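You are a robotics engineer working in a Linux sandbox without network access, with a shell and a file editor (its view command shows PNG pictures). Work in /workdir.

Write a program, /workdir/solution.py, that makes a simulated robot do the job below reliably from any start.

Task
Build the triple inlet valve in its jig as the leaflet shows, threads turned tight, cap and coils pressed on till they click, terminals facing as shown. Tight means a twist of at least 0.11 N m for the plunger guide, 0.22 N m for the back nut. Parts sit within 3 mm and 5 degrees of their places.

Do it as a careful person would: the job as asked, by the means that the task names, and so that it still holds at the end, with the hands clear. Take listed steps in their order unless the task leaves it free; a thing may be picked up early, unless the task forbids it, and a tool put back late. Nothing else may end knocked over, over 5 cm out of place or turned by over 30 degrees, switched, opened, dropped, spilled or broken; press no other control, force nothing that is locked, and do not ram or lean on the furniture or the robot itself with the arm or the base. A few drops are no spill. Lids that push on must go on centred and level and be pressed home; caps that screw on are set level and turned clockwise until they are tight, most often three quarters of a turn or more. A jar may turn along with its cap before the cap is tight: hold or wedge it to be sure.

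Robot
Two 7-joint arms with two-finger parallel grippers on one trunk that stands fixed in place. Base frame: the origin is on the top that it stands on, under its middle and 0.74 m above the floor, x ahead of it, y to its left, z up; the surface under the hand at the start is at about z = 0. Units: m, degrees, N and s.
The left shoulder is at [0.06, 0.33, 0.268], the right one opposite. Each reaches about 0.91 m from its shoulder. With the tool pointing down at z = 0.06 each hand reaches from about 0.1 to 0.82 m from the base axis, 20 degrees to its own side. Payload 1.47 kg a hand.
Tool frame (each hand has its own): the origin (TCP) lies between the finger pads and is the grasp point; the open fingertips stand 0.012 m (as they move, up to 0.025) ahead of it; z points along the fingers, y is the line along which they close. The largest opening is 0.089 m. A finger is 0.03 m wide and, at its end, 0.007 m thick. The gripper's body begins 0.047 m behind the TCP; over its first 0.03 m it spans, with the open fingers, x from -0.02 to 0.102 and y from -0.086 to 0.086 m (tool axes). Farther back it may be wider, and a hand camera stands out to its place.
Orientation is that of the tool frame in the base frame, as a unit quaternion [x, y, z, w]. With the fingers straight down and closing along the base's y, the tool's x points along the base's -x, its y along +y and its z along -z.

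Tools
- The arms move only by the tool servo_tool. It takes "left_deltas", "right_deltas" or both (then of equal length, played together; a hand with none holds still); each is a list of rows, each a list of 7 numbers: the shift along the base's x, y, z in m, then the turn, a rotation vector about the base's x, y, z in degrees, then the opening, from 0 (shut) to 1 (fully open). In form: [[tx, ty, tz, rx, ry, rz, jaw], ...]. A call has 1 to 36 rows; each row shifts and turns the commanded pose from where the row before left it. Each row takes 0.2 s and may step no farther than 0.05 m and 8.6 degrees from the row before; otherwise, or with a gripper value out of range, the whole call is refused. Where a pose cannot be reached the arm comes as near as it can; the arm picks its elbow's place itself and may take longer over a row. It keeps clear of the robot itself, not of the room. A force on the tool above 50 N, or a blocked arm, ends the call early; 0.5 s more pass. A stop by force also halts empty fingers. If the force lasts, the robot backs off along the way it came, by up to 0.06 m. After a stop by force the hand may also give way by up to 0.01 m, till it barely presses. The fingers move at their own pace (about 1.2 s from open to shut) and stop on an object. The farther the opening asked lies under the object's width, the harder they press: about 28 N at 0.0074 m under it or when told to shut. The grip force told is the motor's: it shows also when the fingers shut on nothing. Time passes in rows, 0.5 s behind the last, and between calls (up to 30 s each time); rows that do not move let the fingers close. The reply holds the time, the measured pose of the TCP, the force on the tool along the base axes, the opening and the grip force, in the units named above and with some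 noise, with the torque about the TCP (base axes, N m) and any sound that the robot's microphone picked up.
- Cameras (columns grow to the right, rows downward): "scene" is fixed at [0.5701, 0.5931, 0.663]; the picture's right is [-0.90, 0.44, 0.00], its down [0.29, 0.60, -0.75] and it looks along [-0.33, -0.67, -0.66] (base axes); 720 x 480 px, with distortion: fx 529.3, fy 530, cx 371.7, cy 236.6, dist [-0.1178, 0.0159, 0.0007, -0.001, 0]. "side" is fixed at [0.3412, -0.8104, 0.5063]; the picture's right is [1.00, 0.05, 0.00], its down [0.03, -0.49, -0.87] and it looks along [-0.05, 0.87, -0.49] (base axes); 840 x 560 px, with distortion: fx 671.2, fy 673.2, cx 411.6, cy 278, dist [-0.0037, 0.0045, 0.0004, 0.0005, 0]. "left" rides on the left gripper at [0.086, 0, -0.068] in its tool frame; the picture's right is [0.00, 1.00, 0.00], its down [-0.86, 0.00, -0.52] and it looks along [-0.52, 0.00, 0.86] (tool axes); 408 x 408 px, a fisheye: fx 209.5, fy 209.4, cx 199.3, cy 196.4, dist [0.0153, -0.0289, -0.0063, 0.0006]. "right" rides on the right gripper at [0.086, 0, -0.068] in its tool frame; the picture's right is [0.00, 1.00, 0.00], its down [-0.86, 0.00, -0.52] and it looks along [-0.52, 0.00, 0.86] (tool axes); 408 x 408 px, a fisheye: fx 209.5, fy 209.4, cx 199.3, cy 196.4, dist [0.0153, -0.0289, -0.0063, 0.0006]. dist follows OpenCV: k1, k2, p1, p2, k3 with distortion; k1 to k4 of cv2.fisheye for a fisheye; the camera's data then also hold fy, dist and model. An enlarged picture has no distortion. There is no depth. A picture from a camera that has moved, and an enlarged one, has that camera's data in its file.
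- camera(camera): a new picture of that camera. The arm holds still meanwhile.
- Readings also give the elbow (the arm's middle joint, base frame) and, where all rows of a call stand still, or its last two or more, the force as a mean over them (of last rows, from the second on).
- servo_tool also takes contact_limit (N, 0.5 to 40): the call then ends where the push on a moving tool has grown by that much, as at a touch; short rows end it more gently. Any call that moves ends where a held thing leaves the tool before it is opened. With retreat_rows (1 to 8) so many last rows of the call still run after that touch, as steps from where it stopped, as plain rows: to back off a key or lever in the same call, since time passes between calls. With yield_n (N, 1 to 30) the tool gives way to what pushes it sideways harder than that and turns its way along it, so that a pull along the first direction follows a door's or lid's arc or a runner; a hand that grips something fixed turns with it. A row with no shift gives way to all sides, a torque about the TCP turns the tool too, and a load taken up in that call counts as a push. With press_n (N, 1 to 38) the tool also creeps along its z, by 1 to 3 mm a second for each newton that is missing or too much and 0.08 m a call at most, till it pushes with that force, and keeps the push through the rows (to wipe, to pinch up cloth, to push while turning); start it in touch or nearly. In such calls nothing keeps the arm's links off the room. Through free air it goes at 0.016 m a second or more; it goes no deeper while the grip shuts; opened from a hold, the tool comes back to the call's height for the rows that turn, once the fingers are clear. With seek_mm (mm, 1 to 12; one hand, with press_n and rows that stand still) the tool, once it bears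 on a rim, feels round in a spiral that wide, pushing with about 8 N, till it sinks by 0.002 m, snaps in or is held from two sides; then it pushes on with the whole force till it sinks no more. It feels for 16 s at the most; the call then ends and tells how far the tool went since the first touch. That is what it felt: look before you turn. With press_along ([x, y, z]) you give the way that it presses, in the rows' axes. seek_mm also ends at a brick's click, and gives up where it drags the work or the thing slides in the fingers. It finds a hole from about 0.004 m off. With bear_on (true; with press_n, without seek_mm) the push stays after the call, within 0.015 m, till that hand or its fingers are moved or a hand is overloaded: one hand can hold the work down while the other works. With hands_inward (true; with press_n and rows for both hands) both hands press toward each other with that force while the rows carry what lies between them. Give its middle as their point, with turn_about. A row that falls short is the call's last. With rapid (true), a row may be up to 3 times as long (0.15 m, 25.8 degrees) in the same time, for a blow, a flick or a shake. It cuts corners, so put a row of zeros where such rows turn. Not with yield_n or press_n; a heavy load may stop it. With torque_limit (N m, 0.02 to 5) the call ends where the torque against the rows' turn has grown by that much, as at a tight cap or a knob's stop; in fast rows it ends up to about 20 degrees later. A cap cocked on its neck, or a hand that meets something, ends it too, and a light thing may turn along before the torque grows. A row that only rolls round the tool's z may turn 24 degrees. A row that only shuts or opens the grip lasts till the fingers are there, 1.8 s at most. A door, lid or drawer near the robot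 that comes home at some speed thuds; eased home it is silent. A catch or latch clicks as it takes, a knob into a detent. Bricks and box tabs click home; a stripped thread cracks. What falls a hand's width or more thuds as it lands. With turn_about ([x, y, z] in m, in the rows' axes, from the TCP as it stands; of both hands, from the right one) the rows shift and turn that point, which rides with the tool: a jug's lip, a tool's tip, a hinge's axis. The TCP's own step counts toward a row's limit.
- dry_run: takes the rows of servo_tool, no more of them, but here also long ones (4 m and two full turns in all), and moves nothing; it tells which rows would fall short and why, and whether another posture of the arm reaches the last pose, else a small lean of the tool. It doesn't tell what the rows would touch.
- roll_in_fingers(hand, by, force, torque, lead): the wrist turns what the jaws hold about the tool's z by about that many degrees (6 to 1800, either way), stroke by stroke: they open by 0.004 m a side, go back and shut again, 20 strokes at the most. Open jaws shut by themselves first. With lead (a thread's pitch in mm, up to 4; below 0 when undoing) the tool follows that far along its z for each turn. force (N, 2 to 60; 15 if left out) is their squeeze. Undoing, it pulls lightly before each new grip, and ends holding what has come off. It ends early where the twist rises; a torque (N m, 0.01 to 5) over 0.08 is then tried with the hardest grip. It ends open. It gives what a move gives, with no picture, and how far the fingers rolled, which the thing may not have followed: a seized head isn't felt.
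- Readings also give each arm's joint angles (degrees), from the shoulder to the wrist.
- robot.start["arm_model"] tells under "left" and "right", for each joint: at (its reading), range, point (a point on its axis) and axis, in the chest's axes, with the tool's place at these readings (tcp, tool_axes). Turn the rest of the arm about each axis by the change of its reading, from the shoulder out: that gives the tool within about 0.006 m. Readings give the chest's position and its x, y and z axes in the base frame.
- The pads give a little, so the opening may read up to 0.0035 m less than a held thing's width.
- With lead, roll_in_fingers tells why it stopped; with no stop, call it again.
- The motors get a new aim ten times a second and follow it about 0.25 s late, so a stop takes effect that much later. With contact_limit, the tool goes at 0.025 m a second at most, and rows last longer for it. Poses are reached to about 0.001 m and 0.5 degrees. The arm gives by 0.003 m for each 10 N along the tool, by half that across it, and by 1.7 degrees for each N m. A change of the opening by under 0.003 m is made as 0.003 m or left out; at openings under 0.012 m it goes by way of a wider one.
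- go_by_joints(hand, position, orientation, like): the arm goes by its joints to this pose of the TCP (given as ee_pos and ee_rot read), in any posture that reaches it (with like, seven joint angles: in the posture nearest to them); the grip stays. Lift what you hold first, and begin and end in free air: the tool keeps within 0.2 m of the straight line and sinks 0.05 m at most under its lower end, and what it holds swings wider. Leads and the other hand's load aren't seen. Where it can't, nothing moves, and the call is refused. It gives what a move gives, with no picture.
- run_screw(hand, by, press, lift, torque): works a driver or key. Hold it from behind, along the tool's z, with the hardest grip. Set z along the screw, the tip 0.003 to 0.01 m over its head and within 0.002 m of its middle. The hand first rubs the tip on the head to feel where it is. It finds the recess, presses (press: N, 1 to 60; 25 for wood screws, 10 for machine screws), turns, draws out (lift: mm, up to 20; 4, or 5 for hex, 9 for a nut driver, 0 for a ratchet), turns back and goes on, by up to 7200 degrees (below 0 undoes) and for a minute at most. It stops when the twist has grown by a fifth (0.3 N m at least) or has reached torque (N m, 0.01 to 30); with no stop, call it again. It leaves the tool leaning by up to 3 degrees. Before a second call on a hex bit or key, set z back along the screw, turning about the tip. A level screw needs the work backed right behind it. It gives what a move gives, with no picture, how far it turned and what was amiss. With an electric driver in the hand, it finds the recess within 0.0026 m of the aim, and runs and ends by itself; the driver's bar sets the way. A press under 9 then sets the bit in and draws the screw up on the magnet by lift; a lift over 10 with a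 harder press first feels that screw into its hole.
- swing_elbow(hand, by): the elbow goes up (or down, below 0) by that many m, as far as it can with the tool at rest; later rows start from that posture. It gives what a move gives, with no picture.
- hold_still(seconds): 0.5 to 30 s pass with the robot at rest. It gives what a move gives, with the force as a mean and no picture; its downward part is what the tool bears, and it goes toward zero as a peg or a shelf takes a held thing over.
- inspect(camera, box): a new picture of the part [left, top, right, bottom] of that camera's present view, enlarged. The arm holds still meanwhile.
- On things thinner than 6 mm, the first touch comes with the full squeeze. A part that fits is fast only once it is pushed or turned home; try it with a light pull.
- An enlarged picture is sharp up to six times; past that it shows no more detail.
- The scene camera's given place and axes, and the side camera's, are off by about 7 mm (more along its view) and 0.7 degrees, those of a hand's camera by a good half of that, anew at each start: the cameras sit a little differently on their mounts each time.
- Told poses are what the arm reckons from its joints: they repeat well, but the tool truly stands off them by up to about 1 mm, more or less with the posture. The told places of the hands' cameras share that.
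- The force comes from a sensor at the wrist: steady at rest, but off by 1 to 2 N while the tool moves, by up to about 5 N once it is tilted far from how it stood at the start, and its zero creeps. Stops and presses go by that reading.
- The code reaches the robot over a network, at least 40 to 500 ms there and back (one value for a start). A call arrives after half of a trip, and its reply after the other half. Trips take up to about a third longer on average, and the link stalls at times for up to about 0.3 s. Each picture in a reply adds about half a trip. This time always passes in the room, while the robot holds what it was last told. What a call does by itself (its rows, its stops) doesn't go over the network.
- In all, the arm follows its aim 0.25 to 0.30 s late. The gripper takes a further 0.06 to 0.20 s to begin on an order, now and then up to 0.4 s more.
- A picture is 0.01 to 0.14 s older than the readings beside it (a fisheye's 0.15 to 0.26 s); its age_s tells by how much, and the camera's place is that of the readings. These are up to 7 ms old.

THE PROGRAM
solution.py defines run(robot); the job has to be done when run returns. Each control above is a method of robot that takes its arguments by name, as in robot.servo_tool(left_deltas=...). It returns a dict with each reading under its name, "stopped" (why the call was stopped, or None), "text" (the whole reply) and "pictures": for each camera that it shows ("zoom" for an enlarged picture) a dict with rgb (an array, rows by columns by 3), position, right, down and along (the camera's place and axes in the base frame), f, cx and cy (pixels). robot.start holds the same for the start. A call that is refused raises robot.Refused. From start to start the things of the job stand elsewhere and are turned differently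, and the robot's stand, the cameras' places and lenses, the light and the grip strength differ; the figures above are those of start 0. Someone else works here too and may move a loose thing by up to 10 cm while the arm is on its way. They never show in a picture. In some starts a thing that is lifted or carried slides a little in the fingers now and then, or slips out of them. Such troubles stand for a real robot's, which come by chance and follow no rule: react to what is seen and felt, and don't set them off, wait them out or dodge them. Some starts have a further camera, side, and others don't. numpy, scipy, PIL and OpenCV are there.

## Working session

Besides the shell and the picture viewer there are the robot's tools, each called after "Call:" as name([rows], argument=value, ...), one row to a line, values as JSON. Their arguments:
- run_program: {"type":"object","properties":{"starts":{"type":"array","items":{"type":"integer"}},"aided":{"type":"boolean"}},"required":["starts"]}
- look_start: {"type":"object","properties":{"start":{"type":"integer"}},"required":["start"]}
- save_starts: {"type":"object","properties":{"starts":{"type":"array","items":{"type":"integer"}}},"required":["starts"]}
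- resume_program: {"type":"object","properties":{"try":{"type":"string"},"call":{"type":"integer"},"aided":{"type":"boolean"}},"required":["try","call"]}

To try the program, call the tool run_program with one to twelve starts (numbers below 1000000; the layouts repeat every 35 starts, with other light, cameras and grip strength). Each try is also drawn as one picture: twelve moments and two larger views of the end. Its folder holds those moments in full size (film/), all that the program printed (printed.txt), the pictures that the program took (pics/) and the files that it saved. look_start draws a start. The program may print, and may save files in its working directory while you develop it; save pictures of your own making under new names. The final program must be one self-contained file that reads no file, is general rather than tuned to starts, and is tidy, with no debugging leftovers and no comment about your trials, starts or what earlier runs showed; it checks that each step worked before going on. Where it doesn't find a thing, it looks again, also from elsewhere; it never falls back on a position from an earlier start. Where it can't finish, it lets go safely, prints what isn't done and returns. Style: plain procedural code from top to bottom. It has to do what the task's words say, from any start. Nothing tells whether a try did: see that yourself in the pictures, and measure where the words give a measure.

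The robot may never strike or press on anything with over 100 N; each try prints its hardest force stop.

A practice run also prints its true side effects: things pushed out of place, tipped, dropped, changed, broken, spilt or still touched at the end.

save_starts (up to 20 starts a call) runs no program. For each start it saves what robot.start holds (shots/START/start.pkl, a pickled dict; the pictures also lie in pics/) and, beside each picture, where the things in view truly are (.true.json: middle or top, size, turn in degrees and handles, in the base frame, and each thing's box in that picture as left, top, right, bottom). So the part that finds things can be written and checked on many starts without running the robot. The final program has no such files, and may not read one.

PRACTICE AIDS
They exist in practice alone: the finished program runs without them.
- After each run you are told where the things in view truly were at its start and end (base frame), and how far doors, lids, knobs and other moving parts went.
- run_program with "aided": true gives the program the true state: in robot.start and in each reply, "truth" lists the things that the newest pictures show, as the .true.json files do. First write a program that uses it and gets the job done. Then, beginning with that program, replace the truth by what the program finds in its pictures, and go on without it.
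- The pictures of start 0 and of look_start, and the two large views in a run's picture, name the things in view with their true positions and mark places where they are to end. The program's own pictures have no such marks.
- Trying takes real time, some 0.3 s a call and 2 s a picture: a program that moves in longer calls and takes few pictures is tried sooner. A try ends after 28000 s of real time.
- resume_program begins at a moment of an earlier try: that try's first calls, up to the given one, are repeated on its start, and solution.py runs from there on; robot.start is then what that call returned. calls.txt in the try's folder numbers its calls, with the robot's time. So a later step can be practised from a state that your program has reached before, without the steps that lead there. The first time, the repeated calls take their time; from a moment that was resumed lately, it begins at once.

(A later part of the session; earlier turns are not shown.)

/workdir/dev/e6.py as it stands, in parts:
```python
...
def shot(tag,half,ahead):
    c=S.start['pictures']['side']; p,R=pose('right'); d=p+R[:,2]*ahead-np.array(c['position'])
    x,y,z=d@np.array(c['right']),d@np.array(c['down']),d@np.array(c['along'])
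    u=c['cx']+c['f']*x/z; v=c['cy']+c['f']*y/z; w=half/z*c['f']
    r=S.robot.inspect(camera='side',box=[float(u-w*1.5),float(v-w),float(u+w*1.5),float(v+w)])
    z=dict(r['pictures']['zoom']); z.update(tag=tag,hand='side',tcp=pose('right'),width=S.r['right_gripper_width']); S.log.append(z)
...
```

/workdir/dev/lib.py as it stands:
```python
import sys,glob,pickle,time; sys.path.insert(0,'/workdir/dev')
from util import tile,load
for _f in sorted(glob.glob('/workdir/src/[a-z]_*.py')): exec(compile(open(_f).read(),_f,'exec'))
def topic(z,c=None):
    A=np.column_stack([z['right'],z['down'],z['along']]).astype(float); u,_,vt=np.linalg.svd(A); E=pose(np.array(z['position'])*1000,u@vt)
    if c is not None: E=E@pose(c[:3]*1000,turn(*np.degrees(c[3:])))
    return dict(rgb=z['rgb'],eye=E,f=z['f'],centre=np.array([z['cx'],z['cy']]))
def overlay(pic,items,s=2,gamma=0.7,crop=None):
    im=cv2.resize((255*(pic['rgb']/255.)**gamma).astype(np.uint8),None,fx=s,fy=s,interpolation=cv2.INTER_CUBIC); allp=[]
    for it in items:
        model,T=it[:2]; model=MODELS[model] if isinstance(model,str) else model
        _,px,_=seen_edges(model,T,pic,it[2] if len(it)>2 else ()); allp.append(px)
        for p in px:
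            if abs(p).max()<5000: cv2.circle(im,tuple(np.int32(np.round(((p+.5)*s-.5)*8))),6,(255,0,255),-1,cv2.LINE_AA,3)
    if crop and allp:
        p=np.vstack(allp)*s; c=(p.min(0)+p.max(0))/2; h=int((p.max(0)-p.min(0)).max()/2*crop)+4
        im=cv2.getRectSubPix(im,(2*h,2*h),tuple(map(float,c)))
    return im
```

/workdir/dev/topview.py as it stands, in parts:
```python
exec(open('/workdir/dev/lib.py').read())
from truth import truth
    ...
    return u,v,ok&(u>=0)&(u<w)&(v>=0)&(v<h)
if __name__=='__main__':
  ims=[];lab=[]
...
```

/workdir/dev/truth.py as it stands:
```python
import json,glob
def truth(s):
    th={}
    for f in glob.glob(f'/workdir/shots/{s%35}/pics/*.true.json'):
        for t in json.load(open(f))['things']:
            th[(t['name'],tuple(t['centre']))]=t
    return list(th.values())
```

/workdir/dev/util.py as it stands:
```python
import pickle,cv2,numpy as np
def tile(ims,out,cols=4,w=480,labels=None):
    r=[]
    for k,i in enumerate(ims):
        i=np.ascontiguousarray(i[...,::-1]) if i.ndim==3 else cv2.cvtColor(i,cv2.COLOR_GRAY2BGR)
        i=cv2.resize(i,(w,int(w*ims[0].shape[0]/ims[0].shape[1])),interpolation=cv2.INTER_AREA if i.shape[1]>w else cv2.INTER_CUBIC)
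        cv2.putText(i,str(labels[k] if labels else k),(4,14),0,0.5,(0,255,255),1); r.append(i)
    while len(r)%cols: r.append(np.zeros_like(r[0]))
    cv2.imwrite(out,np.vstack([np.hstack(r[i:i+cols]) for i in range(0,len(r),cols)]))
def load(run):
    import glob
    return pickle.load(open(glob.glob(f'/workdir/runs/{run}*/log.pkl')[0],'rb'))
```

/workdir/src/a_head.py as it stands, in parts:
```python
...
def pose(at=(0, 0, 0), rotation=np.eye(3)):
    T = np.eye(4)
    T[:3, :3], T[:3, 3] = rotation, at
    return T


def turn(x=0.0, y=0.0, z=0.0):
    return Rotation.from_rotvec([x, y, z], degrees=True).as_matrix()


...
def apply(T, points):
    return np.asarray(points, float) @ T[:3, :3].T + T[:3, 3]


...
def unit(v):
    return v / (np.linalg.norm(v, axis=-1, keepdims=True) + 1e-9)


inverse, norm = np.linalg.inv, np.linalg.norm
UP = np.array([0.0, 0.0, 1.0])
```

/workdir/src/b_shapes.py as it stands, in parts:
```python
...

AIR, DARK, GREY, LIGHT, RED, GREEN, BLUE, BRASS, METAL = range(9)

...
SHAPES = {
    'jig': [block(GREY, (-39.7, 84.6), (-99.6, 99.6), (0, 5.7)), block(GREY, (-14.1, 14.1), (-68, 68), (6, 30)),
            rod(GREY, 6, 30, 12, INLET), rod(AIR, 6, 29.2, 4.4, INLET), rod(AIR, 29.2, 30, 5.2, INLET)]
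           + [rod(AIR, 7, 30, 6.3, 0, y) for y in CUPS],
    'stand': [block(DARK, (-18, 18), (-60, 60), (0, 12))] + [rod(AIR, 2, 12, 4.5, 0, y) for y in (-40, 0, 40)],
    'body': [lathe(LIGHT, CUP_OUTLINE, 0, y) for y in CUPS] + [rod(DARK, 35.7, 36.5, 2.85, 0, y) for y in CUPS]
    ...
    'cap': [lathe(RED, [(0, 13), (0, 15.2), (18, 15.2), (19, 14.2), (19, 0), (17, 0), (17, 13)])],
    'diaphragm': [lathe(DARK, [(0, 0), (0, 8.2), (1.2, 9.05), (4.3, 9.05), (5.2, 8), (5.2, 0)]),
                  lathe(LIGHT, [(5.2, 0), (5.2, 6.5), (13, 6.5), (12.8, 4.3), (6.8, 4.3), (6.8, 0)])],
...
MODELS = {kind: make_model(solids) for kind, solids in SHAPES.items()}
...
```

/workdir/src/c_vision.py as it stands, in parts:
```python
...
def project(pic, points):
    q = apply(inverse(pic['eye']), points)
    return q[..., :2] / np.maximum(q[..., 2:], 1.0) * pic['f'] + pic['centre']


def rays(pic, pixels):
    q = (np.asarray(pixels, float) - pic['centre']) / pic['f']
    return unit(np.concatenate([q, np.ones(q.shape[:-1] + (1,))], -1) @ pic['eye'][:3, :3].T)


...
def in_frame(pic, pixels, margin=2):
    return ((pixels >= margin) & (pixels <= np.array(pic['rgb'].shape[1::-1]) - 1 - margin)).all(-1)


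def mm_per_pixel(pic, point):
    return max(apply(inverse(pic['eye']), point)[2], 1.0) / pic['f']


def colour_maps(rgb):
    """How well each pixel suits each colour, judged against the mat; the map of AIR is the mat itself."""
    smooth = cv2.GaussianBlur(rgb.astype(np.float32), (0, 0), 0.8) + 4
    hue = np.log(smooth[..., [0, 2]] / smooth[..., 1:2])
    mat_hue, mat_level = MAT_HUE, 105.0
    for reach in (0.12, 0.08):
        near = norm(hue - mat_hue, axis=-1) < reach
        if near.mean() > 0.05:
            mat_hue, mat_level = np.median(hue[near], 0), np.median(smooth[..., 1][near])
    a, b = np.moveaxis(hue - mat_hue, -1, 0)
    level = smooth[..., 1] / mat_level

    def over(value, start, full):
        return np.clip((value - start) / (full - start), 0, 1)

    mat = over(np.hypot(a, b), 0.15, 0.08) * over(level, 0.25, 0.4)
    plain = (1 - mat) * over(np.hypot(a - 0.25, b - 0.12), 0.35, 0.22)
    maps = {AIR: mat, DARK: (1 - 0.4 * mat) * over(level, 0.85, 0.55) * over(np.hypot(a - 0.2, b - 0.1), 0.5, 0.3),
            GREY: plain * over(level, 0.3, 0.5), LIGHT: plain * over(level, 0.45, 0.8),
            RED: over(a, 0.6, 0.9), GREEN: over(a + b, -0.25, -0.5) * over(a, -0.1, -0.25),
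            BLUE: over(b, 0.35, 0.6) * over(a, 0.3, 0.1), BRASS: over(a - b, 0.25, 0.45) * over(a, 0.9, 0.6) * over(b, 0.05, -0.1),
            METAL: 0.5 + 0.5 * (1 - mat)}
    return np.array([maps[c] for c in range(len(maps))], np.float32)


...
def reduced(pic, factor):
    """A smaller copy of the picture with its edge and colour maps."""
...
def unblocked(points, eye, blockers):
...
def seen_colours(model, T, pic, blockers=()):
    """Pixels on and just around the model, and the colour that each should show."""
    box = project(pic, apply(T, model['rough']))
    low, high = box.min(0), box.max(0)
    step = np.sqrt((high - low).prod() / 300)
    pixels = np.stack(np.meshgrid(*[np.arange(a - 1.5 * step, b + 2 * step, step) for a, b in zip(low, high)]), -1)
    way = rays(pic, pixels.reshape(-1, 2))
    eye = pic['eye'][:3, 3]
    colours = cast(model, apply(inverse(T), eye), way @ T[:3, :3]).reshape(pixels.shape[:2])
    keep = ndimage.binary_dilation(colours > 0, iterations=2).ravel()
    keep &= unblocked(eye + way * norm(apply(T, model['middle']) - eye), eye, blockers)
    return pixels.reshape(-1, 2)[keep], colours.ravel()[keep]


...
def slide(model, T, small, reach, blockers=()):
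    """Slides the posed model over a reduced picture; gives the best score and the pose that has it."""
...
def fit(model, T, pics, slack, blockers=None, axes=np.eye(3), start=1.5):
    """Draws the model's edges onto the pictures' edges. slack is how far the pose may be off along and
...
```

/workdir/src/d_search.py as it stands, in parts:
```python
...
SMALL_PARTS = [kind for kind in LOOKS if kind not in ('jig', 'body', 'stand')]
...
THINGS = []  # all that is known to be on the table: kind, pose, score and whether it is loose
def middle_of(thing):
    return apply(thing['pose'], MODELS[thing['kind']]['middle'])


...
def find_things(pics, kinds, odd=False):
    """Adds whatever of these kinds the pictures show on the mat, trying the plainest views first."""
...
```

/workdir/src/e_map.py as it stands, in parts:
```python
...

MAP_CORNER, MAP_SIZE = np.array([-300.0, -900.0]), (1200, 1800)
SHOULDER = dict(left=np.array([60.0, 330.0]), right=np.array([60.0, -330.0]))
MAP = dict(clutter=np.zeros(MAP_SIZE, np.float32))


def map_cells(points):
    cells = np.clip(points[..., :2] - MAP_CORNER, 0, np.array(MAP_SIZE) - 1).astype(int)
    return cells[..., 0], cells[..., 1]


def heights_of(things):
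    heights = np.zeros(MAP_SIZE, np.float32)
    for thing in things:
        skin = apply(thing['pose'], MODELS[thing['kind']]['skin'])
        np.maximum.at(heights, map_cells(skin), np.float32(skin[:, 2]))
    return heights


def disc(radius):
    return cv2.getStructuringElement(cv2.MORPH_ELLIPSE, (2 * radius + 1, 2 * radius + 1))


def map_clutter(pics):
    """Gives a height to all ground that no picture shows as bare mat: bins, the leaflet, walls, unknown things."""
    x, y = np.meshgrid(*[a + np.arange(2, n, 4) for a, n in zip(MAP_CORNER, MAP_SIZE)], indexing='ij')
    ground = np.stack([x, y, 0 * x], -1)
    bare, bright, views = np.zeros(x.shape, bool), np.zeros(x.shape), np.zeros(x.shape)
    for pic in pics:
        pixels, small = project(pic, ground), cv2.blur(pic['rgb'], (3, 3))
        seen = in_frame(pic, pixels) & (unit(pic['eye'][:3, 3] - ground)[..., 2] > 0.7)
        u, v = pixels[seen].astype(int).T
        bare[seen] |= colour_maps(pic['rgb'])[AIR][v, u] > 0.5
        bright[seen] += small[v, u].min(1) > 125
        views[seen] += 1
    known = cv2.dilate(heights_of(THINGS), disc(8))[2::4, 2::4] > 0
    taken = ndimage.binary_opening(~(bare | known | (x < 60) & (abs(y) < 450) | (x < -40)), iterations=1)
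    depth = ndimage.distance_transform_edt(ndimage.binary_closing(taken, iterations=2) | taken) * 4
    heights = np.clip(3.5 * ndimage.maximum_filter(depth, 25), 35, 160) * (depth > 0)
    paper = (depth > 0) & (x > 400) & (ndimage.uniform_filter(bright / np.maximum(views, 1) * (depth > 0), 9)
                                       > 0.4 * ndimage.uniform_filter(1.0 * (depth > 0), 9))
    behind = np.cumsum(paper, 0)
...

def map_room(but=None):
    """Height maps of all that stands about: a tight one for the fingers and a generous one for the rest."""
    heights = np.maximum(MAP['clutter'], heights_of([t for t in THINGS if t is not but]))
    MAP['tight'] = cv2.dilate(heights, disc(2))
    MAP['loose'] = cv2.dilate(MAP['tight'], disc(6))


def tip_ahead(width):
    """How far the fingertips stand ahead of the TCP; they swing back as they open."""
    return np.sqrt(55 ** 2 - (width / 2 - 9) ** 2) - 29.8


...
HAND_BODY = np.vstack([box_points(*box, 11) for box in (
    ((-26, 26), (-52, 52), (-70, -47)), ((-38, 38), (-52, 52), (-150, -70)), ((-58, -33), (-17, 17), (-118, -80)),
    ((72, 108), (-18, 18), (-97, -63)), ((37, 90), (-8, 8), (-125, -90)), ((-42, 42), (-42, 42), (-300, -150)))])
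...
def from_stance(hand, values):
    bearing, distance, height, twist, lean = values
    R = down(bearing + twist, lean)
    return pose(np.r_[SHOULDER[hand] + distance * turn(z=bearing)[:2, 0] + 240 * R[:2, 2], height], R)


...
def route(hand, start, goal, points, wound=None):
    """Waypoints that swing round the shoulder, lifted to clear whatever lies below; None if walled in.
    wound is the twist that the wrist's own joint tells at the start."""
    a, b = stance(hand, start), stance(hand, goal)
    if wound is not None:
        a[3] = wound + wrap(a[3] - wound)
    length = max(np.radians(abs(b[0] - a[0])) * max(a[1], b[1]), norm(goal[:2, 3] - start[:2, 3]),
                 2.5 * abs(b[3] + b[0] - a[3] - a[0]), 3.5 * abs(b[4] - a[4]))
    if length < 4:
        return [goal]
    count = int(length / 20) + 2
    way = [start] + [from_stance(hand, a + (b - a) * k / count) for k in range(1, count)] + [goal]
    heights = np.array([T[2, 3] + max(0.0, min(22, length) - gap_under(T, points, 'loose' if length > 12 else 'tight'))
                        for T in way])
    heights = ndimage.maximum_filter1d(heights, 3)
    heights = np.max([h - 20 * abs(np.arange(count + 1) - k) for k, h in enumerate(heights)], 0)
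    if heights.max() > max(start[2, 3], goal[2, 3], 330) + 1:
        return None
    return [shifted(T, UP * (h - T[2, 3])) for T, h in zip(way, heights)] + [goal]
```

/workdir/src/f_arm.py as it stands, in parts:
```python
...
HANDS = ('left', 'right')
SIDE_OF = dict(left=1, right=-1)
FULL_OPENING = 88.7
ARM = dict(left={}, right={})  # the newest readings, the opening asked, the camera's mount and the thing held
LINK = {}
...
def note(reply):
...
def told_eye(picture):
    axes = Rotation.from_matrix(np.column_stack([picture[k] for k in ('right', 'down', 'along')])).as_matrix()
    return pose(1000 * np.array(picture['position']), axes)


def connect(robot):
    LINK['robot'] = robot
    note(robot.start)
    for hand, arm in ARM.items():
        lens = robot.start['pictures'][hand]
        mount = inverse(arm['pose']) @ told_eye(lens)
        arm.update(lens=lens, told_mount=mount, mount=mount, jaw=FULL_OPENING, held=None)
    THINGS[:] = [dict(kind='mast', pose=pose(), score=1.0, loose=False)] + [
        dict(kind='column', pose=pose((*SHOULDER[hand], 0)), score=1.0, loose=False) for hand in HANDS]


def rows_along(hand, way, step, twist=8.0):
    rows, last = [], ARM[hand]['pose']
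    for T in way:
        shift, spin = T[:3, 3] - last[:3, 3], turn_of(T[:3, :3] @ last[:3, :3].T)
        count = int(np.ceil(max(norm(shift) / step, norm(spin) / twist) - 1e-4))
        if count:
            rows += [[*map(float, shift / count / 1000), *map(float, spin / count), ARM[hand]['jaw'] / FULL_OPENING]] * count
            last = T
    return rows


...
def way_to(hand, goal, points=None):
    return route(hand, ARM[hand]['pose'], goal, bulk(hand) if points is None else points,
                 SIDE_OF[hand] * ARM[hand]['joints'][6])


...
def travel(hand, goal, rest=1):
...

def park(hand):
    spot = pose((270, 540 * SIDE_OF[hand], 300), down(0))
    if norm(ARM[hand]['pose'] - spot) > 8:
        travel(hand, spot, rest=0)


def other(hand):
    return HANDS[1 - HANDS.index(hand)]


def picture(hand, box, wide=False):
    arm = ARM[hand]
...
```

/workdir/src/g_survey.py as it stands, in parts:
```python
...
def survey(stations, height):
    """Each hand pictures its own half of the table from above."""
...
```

View /workdir/dev/a.png

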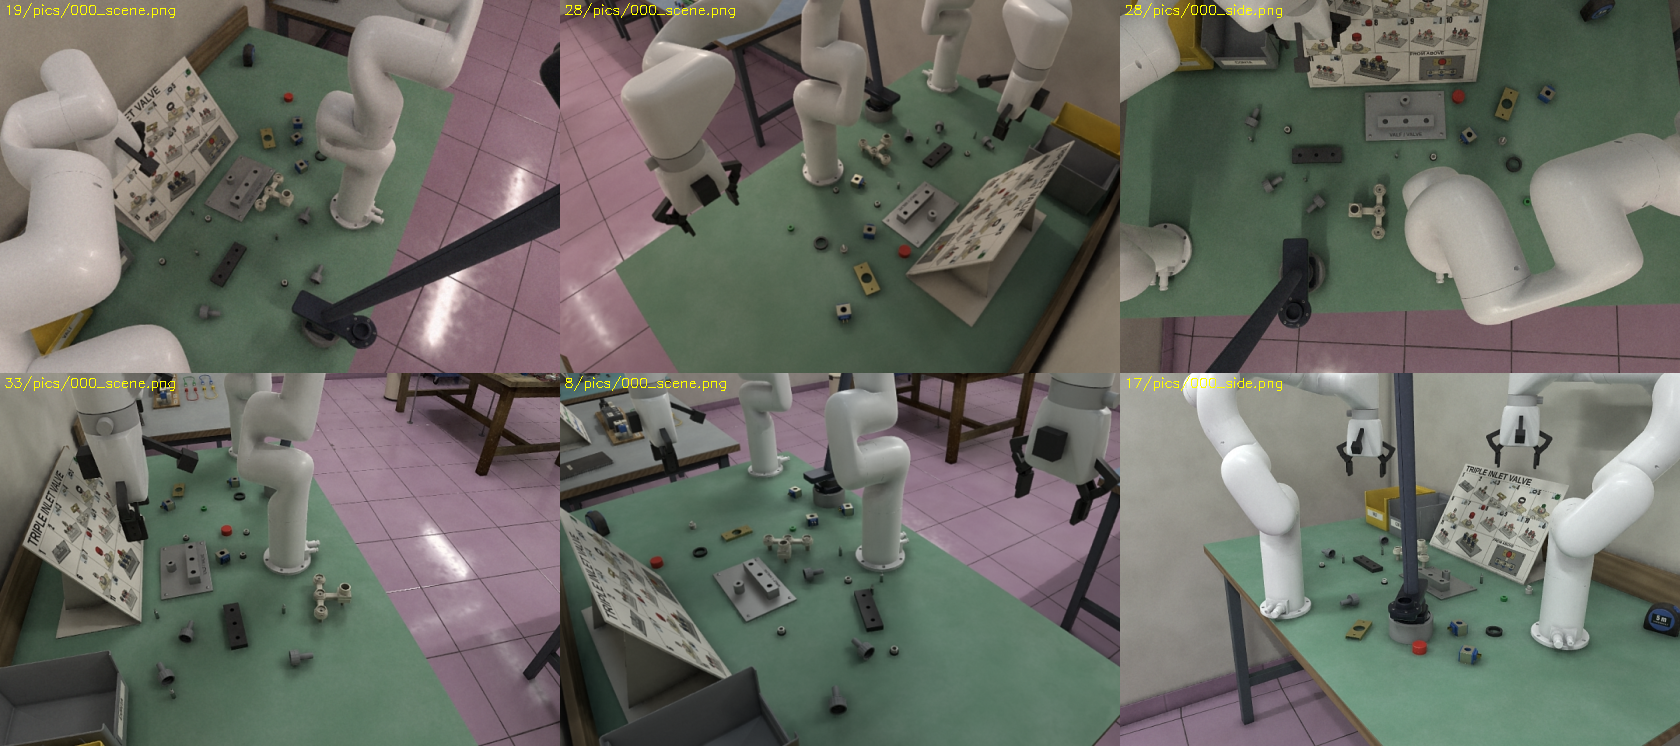

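```bash
cd /workdir; cat > dev/test_find.py <<'E'
exec(open('/workdir/dev/lib.py').read())
from truth import truth
NAMES={'triple valve body':'body','valve diaphragm':'diaphragm','valve plunger':'plunger','valve bracket':'bracket','flow limiter':'limiter','basket filter':'filter','plunger guide':'guide','valve coil':'coil','back nut':'nut'}
def report(s):
    tr=[(NAMES.get(t['name'],t['name']),np.array(t['centre'])*1000) for t in truth(s)]; used=set(); out=[]
    for t in THINGS:
        if t['kind'] in ('mast','column'): continue
        m=middle_of(t); d=[(norm(m[:2]-c[:2]),k) for k,(n,c) in enumerate(tr) if n==t['kind']]
        if d and min(d)[0]<15: used.add(min(d)[1]); out.append('%s %.2f/%.0f%s'%(t['kind'][:4],t['score'],min(d)[0],'' if t['pose'][2,2]>.9 else '(up%.1f)'%t['pose'][2,2]))
        else: out.append('?%s %.2f@%d,%d%s'%(t['kind'][:4],t['score'],m[0],m[1],'' if t['pose'][2,2]>.9 else '(up%.1f)'%t['pose'][2,2]))
    print(s,' '.join(out)); print('   MISSED',[(n,c.round().tolist()) for k,(n,c) in enumerate(tr) if k not in used])
if __name__=='__main__':
  for run in sys.argv[1:]:
    s=int(run.split('start')[1]); D=pickle.load(open(f'/workdir/runs/{run}/survey.pkl','rb')); THINGS[:]=D['things']; pics=D['pics']
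    ts=[]
    for k in ['body','stand']+SMALL_PARTS:
        t0=time.time(); find_things(pics,[k]); ts.append('%s %.0f'%(k[:4],time.time()-t0))
    print(len(pics),ts); report(s)
    pickle.dump(THINGS,open(f'/workdir/runs/{run}/things.pkl','wb'))
E
(python3 dev/test_find.py 013_start0 013_start12 013_start9 > /tmp/f1.txt 2>&1 &  python3 dev/test_find.py 013_start27 013_start33 > /tmp/f2.txt 2>&1; wait); cat /tmp/f1.txt /tmp/f2.txt
```

```text
100 ['body 26', 'stan 7', 'brac 1', 'coil 1', 'cap 0', 'nut 3', 'guid 9', 'limi 0', 'diap 1', 'filt 0', 'plun 1']
0 ?jig 0.75@376,-50 body 0.74/1 ?stan 0.71@278,169 brac 0.85/0 coil 0.77/1 coil 0.72/1 coil 0.69/2 ?cap 0.78@124,-251 ?nut 0.85@248,-314 guid 0.72/1(up0.0) guid 0.68/1(up0.0) guid 0.69/1(up0.0) limi 0.72/1 diap 0.78/0 diap 0.80/0 diap 0.84/1 filt 0.83/1 plun 0.60/0 plun 0.65/1
   MISSED [('plunger', [395.0, 151.0, 15.0])]
100 ['body 28', 'stan 7', 'brac 1', 'coil 1', 'cap 0', 'nut 4', 'guid 9', 'limi 0', 'diap 1', 'filt 0', 'plun 1']
12 ?jig 0.73@378,-148 body 0.69/1 ?stan 0.79@279,71 brac 0.71/1 coil 0.67/1 coil 0.70/1 coil 0.69/0 ?cap 0.73@478,-499 nut 0.86/1 guid 0.76/1(up0.0) guid 0.68/1(up0.0) guid 0.66/1(up0.0) limi 0.75/1 diap 0.79/1 diap 0.79/1 diap 0.76/1 filt 0.74/1 plun 0.56/2 ?plun 0.64@124,153(up0.0)
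   MISSED [('plunger', [299.0, -106.0, 4.0])]
100 ['body 23', 'stan 7', 'brac 1', 'coil 1', 'cap 0', 'nut 3', 'guid 11', 'limi 0', 'diap 0', 'filt 0', 'plun 1']
9 ?jig 0.75@376,98 body 0.74/1 ?stan 0.82@278,318 ?stan 0.62@667,-418 brac 0.85/0 coil 0.73/1 coil 0.72/2 coil 0.75/0 ?cap 0.78@434,-146 ?nut 0.78@104,-136 guid 0.73/2(up0.0) guid 0.76/2(up0.0) guid 0.67/2(up0.0) limi 0.75/1 diap 0.77/2 diap 0.78/2 diap 0.86/2 filt 0.83/1 plun 0.67/2 plun 0.68/2
   MISSED [('plunger', [419.0, 46.0, 21.0])]
100 ['body 24', 'stan 7', 'brac 1', 'coil 1', 'cap 0', 'nut 3', 'guid 10', 'limi 0', 'diap 0', 'filt 0', 'plun 0']
27 ?jig 0.75@329,150 body 0.72/2 ?stan 0.83@231,371 ?stan 0.64@607,-366 brac 0.87/2 coil 0.68/1 coil 0.74/3 coil 0.74/1 ?cap 0.81@114,-141 ?nut 0.73@272,-94 guid 0.69/1(up0.0) guid 0.70/2(up0.0) guid 0.74/2(up0.0) limi 0.72/1 diap 0.80/1 diap 0.87/1 diap 0.75/1 filt 0.80/2 plun 0.66/1
   MISSED [('plunger', [324.0, 194.0, 21.0]), ('plunger', [343.0, 170.0, 21.0])]
100 ['body 27', 'stan 9', 'brac 1', 'coil 1', 'cap 0', 'nut 4', 'guid 14', 'limi 0', 'diap 0', 'filt 0', 'plun 1']
33 ?jig 0.82@327,301 body 0.64/1 ?stan 0.81@229,522 ?stan 0.63@605,-213 brac 0.90/2 coil 0.70/1 coil 0.69/1 coil 0.73/1 ?cap 0.82@200,176 ?nut 0.78@133,-3 guid 0.68/3(up0.0) guid 0.68/2(up0.0) guid 0.71/3(up0.0) ?guid 0.57@39,553(up0.0) limi 0.75/1 diap 0.78/2 diap 0.76/2 diap 0.79/1 filt 0.80/1 plun 0.67/1 plun 0.61/0 plun 0.66/2 ?plun 0.61@368,679(up0.0)
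   MISSED []
```

```bash
cd /workdir; cat > dev/t1.py <<'E'
exec(open('/workdir/dev/lib.py').read())
from truth import truth
ims=[];lab=[]
for s in (0,12,9,27,33):
    D=pickle.load(open(f'/workdir/runs/013_start{s}/survey.pkl','rb'))
    for t in truth(s):
        if 'plunger'==t['name'][-7:]:
            c=np.array(t['centre'])*1000; v=[]
            for p in D['pics']:
                px=project(p,c)
                if not p['wide'] and in_frame(p,px,25): v.append((rays(p,px)[2],p,px))
            v.sort(key=lambda a:a[0])
            for z,p,px in ([v[0],v[len(v)//2],v[-1]] if v else []):
                ims.append((255*(cv2.getRectSubPix(p['rgb'],(100,100),tuple(map(float,px)))/255)**.7).astype(np.uint8)); lab.append('%d %.2f n%d'%(s,z,len(v)))
print(p['rgb'].shape,p['f'],D['pics'][0]['f'])
tile(ims,'dev/a.png',9,170,lab)
E
python3 dev/t1.py
```

```text
(408, 408, 3) 654.7 481.7
```

View /workdir/dev/a.png

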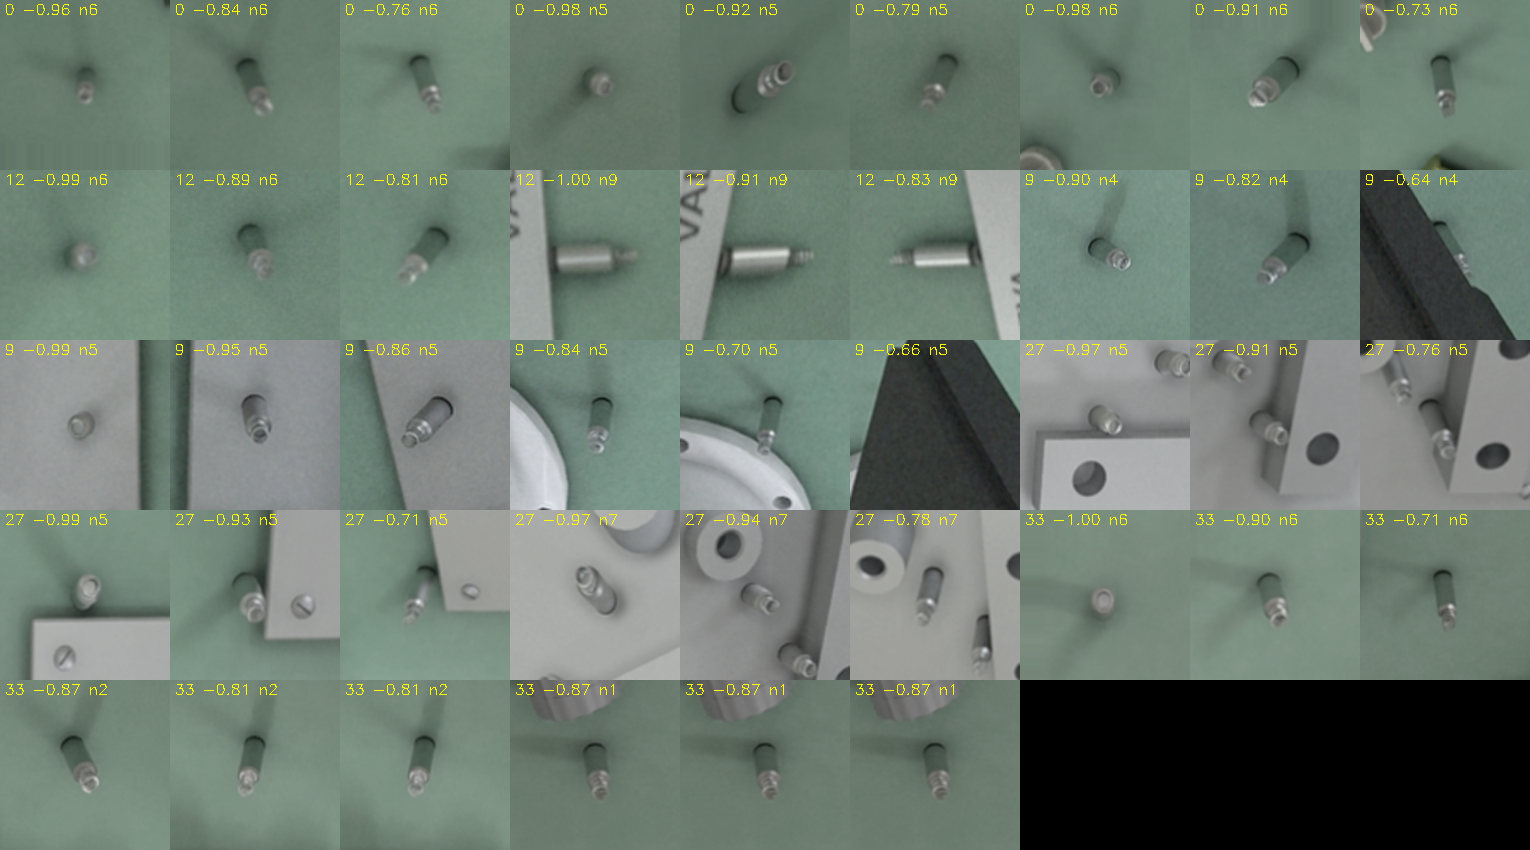

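```bash
cd /workdir; python3 - <<'E'
import re
p='src/c_vision.py'; s=open(p).read()
s=s.replace("""            METAL: 0.5 + 0.5 * (1 - mat)}""","""            METAL: over(norm(np.log(smooth / (cv2.medianBlur(rgb, 41) + 4.0)), axis=-1), 0.08, 0.3)}""")
s=s.replace("""    keep &= unblocked(eye + way * norm(apply(T, model['middle']) - eye), eye, blockers)
""","""    depth = np.where(colours.ravel() > 0, norm(apply(T, model['middle']) - eye), (eye[2] + 3) / np.maximum(-way[:, 2], 0.1))
    keep &= unblocked(eye + way * depth[:, None], eye, blockers)
""")
open(p,'w').write(s)
E
cat > src/d_search.py <<'E'


# ---------------------------------------------------------------- searching the bench

MAP_CORNER, MAP_SIZE, CELL = np.array([-300.0, -900.0]), (1200, 1800), 2
GROUND = np.stack(np.meshgrid(*[a + np.arange(0, n, CELL) for a, n in zip(MAP_CORNER, MAP_SIZE)], [0], indexing='ij'), -1)[:, :, 0]
SIDE, BACK, LEANING = (1, 0, 0), (0, 0, -1), (0.96, 0, -0.28)
# count: how many the job has; patch: the colour that gives it away, its radius and its heights; spin: the yaw after
# which it looks the same (0 if round); rests and odd: its own directions that point up as it lies, or after a fall.
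LOOKS = {
    'jig': dict(count=1, patch=(GREY, 60, 6), spin=360, rests=[UP], odd=[]),
    'body': dict(count=1, patch=(LIGHT, 40, 33), spin=360, rests=[UP], odd=[]),
    'stand': dict(count=1, patch=(DARK, 30, 12), spin=180, rests=[UP], odd=[]),
    'bracket': dict(count=1, patch=(BRASS, 28, 9), spin=180, rests=[UP], odd=[BACK, SIDE]),
    'coil': dict(count=3, patch=(BLUE, 16, 16), spin=360, rests=[UP], odd=[BACK, (-1, 0, 0), (0, 1, 0), (0, -1, 0)]),
    'cap': dict(count=1, patch=(RED, 15, 15), spin=0, rests=[UP], odd=[BACK, SIDE]),
    'limiter': dict(count=1, patch=(GREEN, 9, 10), spin=0, rests=[UP], odd=[SIDE]),
    'nut': dict(count=1, patch=(DARK, 20, 7), spin=0, rests=[UP], odd=[SIDE]),
    'diaphragm': dict(count=3, patch=(DARK, 10, 5), spin=0, rests=[UP], odd=[BACK, SIDE, LEANING]),
    'filter': dict(count=1, patch=(LIGHT, 9, 12), spin=180, rests=[UP], odd=[SIDE, (0, 1, 0), (0.7, 0.7, 0), (0.7, -0.7, 0)]),
    'guide': dict(count=3, patch=(GREY, 15, 15), spin=0, rests=[UP, SIDE, LEANING], odd=[]),
    'plunger': dict(count=3, patch=(METAL, 5, 4, 21), spin=0, rests=[UP, SIDE], odd=[]),
}
SMALL_PARTS = [kind for kind in LOOKS if kind not in ('jig', 'body', 'stand')]
LIKELY, SURE = 0.56, 0.66
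THINGS = []  # all that is known to be on the bench: kind, pose, score and whether it is loose


def middle_of(thing):
    return apply(thing['pose'], MODELS[thing['kind']]['middle'])


def all_of(kind, loose=None):
    return [t for t in THINGS if t['kind'] == kind and loose in (None, t['loose'])]


def forget(thing):
    THINGS[:] = [t for t in THINGS if t is not thing]


def map_cells(points):
    cells = np.clip(points[..., :2] - MAP_CORNER, 0, np.array(MAP_SIZE) - 1).astype(int)
    return cells[..., 0], cells[..., 1]


def heights_of(things):
    heights = np.zeros(MAP_SIZE, np.float32)
    for thing in things:
        skin = apply(thing['pose'], MODELS[thing['kind']]['skin'])
        np.maximum.at(heights, map_cells(skin), np.float32(skin[:, 2]))
    return heights


def disc(radius):
    return cv2.getStructuringElement(cv2.MORPH_ELLIPSE, (2 * radius + 1, 2 * radius + 1))


def floor_at(point):
    """The height of what a loose thing stands on there: the mat or the jig's plate."""
    for jig in all_of('jig'):
        plate, local = SHAPES['jig'][0], apply(inverse(jig['pose']), point)
        if (local[:2] > plate['low'][:2]).all() and (local[:2] < plate['high'][:2]).all():
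            return plate['high'][2]
    return 0.0


def resting(kind, rotation, over):
    """The pose of a thing so turned, with its middle over a point and its lowest point on the floor there."""
    lowest = (MODELS[kind]['rough'] @ rotation[2]).min()
    return pose(np.r_[over[:2] - (rotation @ MODELS[kind]['middle'])[:2], floor_at(over) * (kind != 'jig') - lowest], rotation)


def rest_turns(kind, up):
    step = np.clip(np.round(300 / MODELS[kind]['radius']), 5, 15)
    tipped = Rotation.align_vectors([UP], [up])[0].as_matrix()
    return [turn(z=yaw) @ tipped for yaw in np.arange(0, (LOOKS[kind]['spin'] or 1) if abs(up[2]) == 1 else 360, step)]


def small_for(kind, pic, point):
    """The picture at the scale that suits a search for this kind of thing."""
    level = round(2 * np.log2(min(1.0, mm_per_pixel(pic, point) * 26 / MODELS[kind]['radius'])))
    if level not in pic:
        pic[level] = reduced(pic, 2 ** (level / 2))
    return dict(pic[level], eye=pic['eye'])


def finger_blockers(pic):
    return [(MODELS['finger'], pic['tool'] @ pose((0, side * pic['width'] / 2, tip_ahead(pic['width'])), turn(z=90 - 90 * side)))
            for side in (1, -1)]


def blockers_in(pic, but=None):
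    """What may hide a thing in this picture: the hand's own fingers and the other things."""
    return finger_blockers(pic) + [(MODELS[t['kind']], t['pose']) for t in THINGS if t['score'] > LIKELY + 0.04 and t is not but]


def locate(kind, pics, guesses, reach, but=None, slack=(3, 3, 0.5, 0, 0, 8), axes=np.eye(3)):
    """Looks for a thing within reach of any guessed pose in the first picture and fits it to all of them.
    Gives a score from 0 to 1 and its pose."""
    model, best = MODELS[kind], (0.0, guesses[0])
    smalls = [small_for(kind, pic, apply(guesses[0], model['middle'])) for pic in pics]
    hidden = [blockers_in(pic, but) for pic in pics]
    if not LOOKS[kind]['spin'] and abs(guesses[0][2, 2]) > 0.9:
        slack = (*slack[:5], 0)
    tries = [slide(model, T, smalls[0], reach, hidden[0] if len(guesses) < 3 else ()) for T in guesses]
    for rough, T in sorted(tries, key=lambda s: -s[0])[:2]:
        if rough > 0.25:
            T, share, _ = fit(model, T, pics, slack, hidden, axes, start=max(1.0, model['radius'] / 15))
            score = np.mean([slide(model, T, small, 0, blockers)[0] for small, blockers in zip(smalls, hidden)])
            best = max(best, (0.75 * score + 0.25 * share, T), key=lambda s: s[0])
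    return best


def search(kind, pics, near, reach, odd=False, but=None):
    """The best of all the ways in which a thing of this kind may lie near a point."""
    found = []
    for ups, doubt in ((LOOKS[kind]['rests'], 0.0), (LOOKS[kind]['odd'] if odd else [], 0.02)):
        for up in ups:
            score, T = locate(kind, pics, [resting(kind, R, near) for R in rest_turns(kind, up)], reach, but)
            found.append((score - doubt, T))
    return max(found, key=lambda s: s[0])


def from_above(pic, colour, level):
    """A picture's map of one colour laid onto the ground's grid as if it lay at this level, and what it covers."""
    if 'colours' not in pic:
        pic['colours'] = np.uint8(255 * colour_maps(pic['rgb']))
    lens = np.array([[pic['f'], 0, pic['centre'][0]], [0, pic['f'], pic['centre'][1]], [0, 0, 1]])
    grid = np.array([[0, CELL, MAP_CORNER[0]], [CELL, 0, MAP_CORNER[1]], [0, 0, level], [0, 0, 1]])
    layers = np.dstack([pic['colours'][colour], np.full_like(pic['colours'][colour], 255)])
    laid = cv2.warpPerspective(layers, lens @ inverse(pic['eye'])[:3] @ grid, GROUND.shape[1::-1],
                               flags=cv2.INTER_LINEAR | cv2.WARP_INVERSE_MAP)
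    return np.moveaxis(laid, -1, 0) / np.float32(255)


def leads(kind, pics):
    """Unexplained places where the pictures agree on a patch of this kind's colour and size, the likeliest first."""
    colour, radius, *levels = LOOKS[kind]['patch']
    taken = cv2.dilate(heights_of([t for t in THINGS if t['score'] > LIKELY + 0.04]), disc(2))[::CELL, ::CELL]
    found = []
    for level in levels:
        total, views = sum(from_above(pic, colour, level) for pic in pics)
        free = np.float32((taken < (7 if kind == 'plunger' else 1)) & (views > 0.5))
        share = free * total / (views + 0.3)

        def around(spread):
            return cv2.GaussianBlur(share, (0, 0), spread / CELL) / (cv2.GaussianBlur(free, (0, 0), spread / CELL) + 0.1)

        contrast = (around(0.6 * radius) - 1.5 * around(2 * radius + 8)) * MAP['bench']
        peaks = (contrast == ndimage.maximum_filter(contrast, radius + 5)) & (contrast > 0.03)
        found += zip(contrast[peaks], GROUND[peaks] + level * UP)
    return [at for _, at in sorted(found, key=lambda lead: -lead[0])]


def views_of(kind, at, pics):
    """The pictures that show a place best: whole, unhidden and from some 25 degrees off the vertical."""
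    ring = at + MODELS[kind]['radius'] * 0.7 * np.array([(0, 0, 0), (1, 0, 0), (-1, 0, 0), (0, 1, 0), (0, -1, 0)])
    rated = [(in_frame(pic, project(pic, ring)).mean() + unblocked(ring + 3 * UP, pic['eye'][:3, 3], blockers_in(pic)).mean()
              - abs(unit(pic['eye'][:3, 3] - at)[2] - 0.9), pic) for pic in pics if in_frame(pic, project(pic, at), 8)]
    return [pic for rating, pic in sorted(rated, key=lambda r: -r[0])[:3] if rating > 1.3]


def add_finding(kind, score, T):
    """Keeps the better one where two findings claim the same place."""
    new = dict(kind=kind, score=score, pose=T, loose=kind not in ('jig', 'stand'))
    rivals = [t for t in THINGS if (t['loose'] and new['loose'] or t['kind'] == kind)
              and norm((middle_of(t) - middle_of(new))[:2]) < 0.8 * min(MODELS[k]['radius'] for k in (kind, t['kind']))]
    if score > LIKELY and all(t['score'] < score and t['loose'] == new['loose'] for t in rivals):
        for rival in rivals:
            forget(rival)
        THINGS.append(new)


def find_things(pics, kinds, odd=False):
    """Adds what the pictures show of these kinds, up to the number that the job has."""
    for kind in kinds:
        count, radius = LOOKS[kind]['count'], MODELS[kind]['radius']
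        usable = [pic for pic in pics if pic['wide'] == (radius > 50)]
        for at in leads(kind, usable)[:3 + 4 * count]:
            if sum(t['score'] > SURE for t in all_of(kind)) >= count:
                break
            views = views_of(kind, at, usable)
            if views and all(norm((middle_of(t) - at)[:2]) > 0.8 * radius for t in all_of(kind)):
                add_finding(kind, *search(kind, views, at, max(6, 0.4 * radius), odd))
        for extra in sorted(all_of(kind), key=lambda t: -t['score'])[count:]:
            forget(extra)
E
python3 - <<'E'
p='/workdir/src/e_map.py'; s=open(p).read()
a=s.index("MAP_CORNER, MAP_SIZE"); b=s.index("def map_room")
s=s[:a]+'''SHOULDER = dict(left=np.array([60.0, 330.0]), right=np.array([60.0, -330.0]))
TRAVEL_HEIGHT = 330.0
MAP = {}


def note_ground(pics):
    """Notes where these pictures show bare mat and where paper, and takes the mat's outline for the bench's."""
    for pic in pics:
        mat, seen = from_above(pic, AIR, 0)
        MAP['bare'] = MAP.get('bare', False) | (mat > 0.5)
        if pic['tool'] is not None:
            MAP['views'] = MAP.get('views', 0.01) + seen
            MAP['bright'] = MAP.get('bright', 0) + from_above(pic, PAPER, 0)[0]
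    labels = ndimage.label(cv2.erode(cv2.morphologyEx(np.uint8(MAP['bare']), cv2.MORPH_CLOSE, disc(2)), disc(12)))[0]
    inside = np.argwhere((labels > 0) & (np.bincount(labels.ravel())[labels] > 1500))
    corners = np.vstack([inside, np.transpose(map_cells(MAP['robot'])) // CELL])[:, ::-1]
    MAP['bench'] = cv2.fillConvexPoly(np.zeros(labels.shape, np.uint8), cv2.convexHull(np.int32(corners)), 1) > 0


def map_clutter():
    """Gives a height to all ground that is neither bare mat nor a known thing: bins, the leaflet, the walls."""
    heights = np.zeros(GROUND.shape[:2], np.float32)
    for jig in all_of('jig'):
        known = cv2.dilate(heights_of(THINGS), disc(8))[::CELL, ::CELL] > 0
        near_robot = (GROUND[..., 0] < 60) & (abs(GROUND[..., 1]) < 450)
        taken = cv2.morphologyEx(np.uint8(~(MAP['bare'] | known | near_robot)), cv2.MORPH_OPEN, disc(2))
        depth = ndimage.distance_transform_edt(cv2.morphologyEx(taken, cv2.MORPH_CLOSE, disc(4))) * CELL
        heights = np.clip(3.5 * ndimage.maximum_filter(depth, 50), 35, 160)
        solid = np.float32(depth > 0)
        paper = (cv2.blur(solid * np.float32(MAP['bright'] / MAP['views']), (17, 17)) > 0.3 * cv2.blur(solid, (17, 17))) & (heights > 100)
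        ahead = cv2.line(np.zeros((141, 141), np.float32), (70, 70), np.int32(70.5 - 70 * jig['pose'][1::-1, 0]), 1)
        slope = 2.4 * CELL * 70 * cv2.filter2D(solid * paper, -1, ahead / ahead.sum())
        heights = solid * np.minimum(np.maximum(heights * ~paper, 20 + slope), 290)
    heights[~MAP['bench']] = 1000
    MAP['clutter'] = np.float32(np.kron(heights, np.ones((CELL, CELL))))
    map_room()


'''+s[b:]
s=s.replace("goal[2, 3], 330) + 1","goal[2, 3], TRAVEL_HEIGHT) + 1")
open(p,'w').write(s)
p='/workdir/src/b_shapes.py'; s=open(p).read()
s=s.replace("BRASS, METAL = range(9)","BRASS, METAL, PAPER = range(10)"); open(p,'w').write(s)
p='/workdir/src/c_vision.py'; s=open(p).read()
s=s.replace("0.08, 0.3)}","0.08, 0.3),\n            PAPER: plain * over(level, 1.0, 1.2)}"); open(p,'w').write(s)
p='/workdir/src/f_arm.py'; s=open(p).read()
a=s.index("def connect"); b=s.index("def rows_along")
s=s[:a]+'''def straightened(shot):
    """A whole picture of any camera, without its lens's distortion."""
    lens = np.array([[shot['f'], 0, shot['cx']], [0, shot['fy'], shot['cy']], [0, 0, 1]])
    if shot['model'] == 'fisheye':
        f, rgb = 120.0, cv2.fisheye.undistortImage(shot['rgb'], lens, shot['dist'], Knew=np.c_[np.eye(3, 2) * 120, lens[:, 2]])
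    else:
        f, rgb = shot['f'], cv2.undistort(shot['rgb'], lens, shot['dist'])
    return dict(rgb=rgb, f=f, centre=lens[:2, 2], eye=told_eye(shot), tool=None)


def connect(robot):
    LINK['robot'] = robot
    note(robot.start)
    for hand, arm in ARM.items():
        lens = robot.start['pictures'][hand]
        mount = inverse(arm['pose']) @ told_eye(lens)
        arm.update(lens=lens, told_mount=mount, mount=mount, jaw=FULL_OPENING, held=None)
    THINGS[:] = [dict(kind='mast', pose=pose(), score=1.0, loose=False)] + [
        dict(kind='column', pose=pose((*SHOULDER[hand], 0)), score=1.0, loose=False) for hand in HANDS]
    MAP.clear()
    MAP['robot'] = np.vstack([apply(arm['pose'], HAND_BODY * 1.25) for arm in ARM.values()])
    note_ground([straightened(shot) for shot in robot.start['pictures'].values()])
    map_clutter()


'''+s[b:]
a=s.index("def park"); b=s.index("def other")
s=s[:a]+'''def park(hand):
    """Takes a hand out of the other one's way, to the outermost place that the bench has room for."""
    for bearing in SIDE_OF[hand] * np.array([45, 70, 95, 20, 0, -20]):
        spot = from_stance(hand, (bearing, 280, TRAVEL_HEIGHT, -np.clip(bearing, -45, 45), 0))
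        if norm(ARM[hand]['pose'] - spot) < 8:
            return
        if way_to(hand, spot):
            return travel(hand, spot, rest=0)


'''+s[b:]
open(p,'w').write(s)
E
cat > dev/t2.py <<'E'
exec(open('/workdir/dev/lib.py').read())
from truth import truth
class R: pass
ims=[]
for s in range(35):
    r=R(); r.start=pickle.load(open(f'/workdir/shots/{s}/start.pkl','rb')); t0=time.time(); connect(r)
    im=np.dstack([MAP['bench']*90,MAP['bare']*160,MAP['bench']*90]).astype(np.uint8)[::-1,::-1].copy()
    f=lambda x,y:(int((900-y)/2),int((900-x)/2))
    for t in truth(s): cv2.circle(im,f(*np.array(t['centre'][:2])*1000),5,(255,255,0),-1)
    for h in HANDS:
        cv2.circle(im,f(*SHOULDER[h]),25,(255,0,0),3); ARM[h]['pose'][2,3]=330
        for bearing in SIDE_OF[h]*np.array([45,70,95,20,0,-20]):
            spot=from_stance(h,(bearing,280,330,-np.clip(bearing,-45,45),0))
            if way_to(h,spot): cv2.circle(im,f(*spot[:2,3]),20,(0,0,255),-1); break
    ims.append(im)
print(time.time()-t0)
tile(ims,'dev/a.png',7,230)
E
python3 dev/t2.py
```

```text
0.35308003425598145
```

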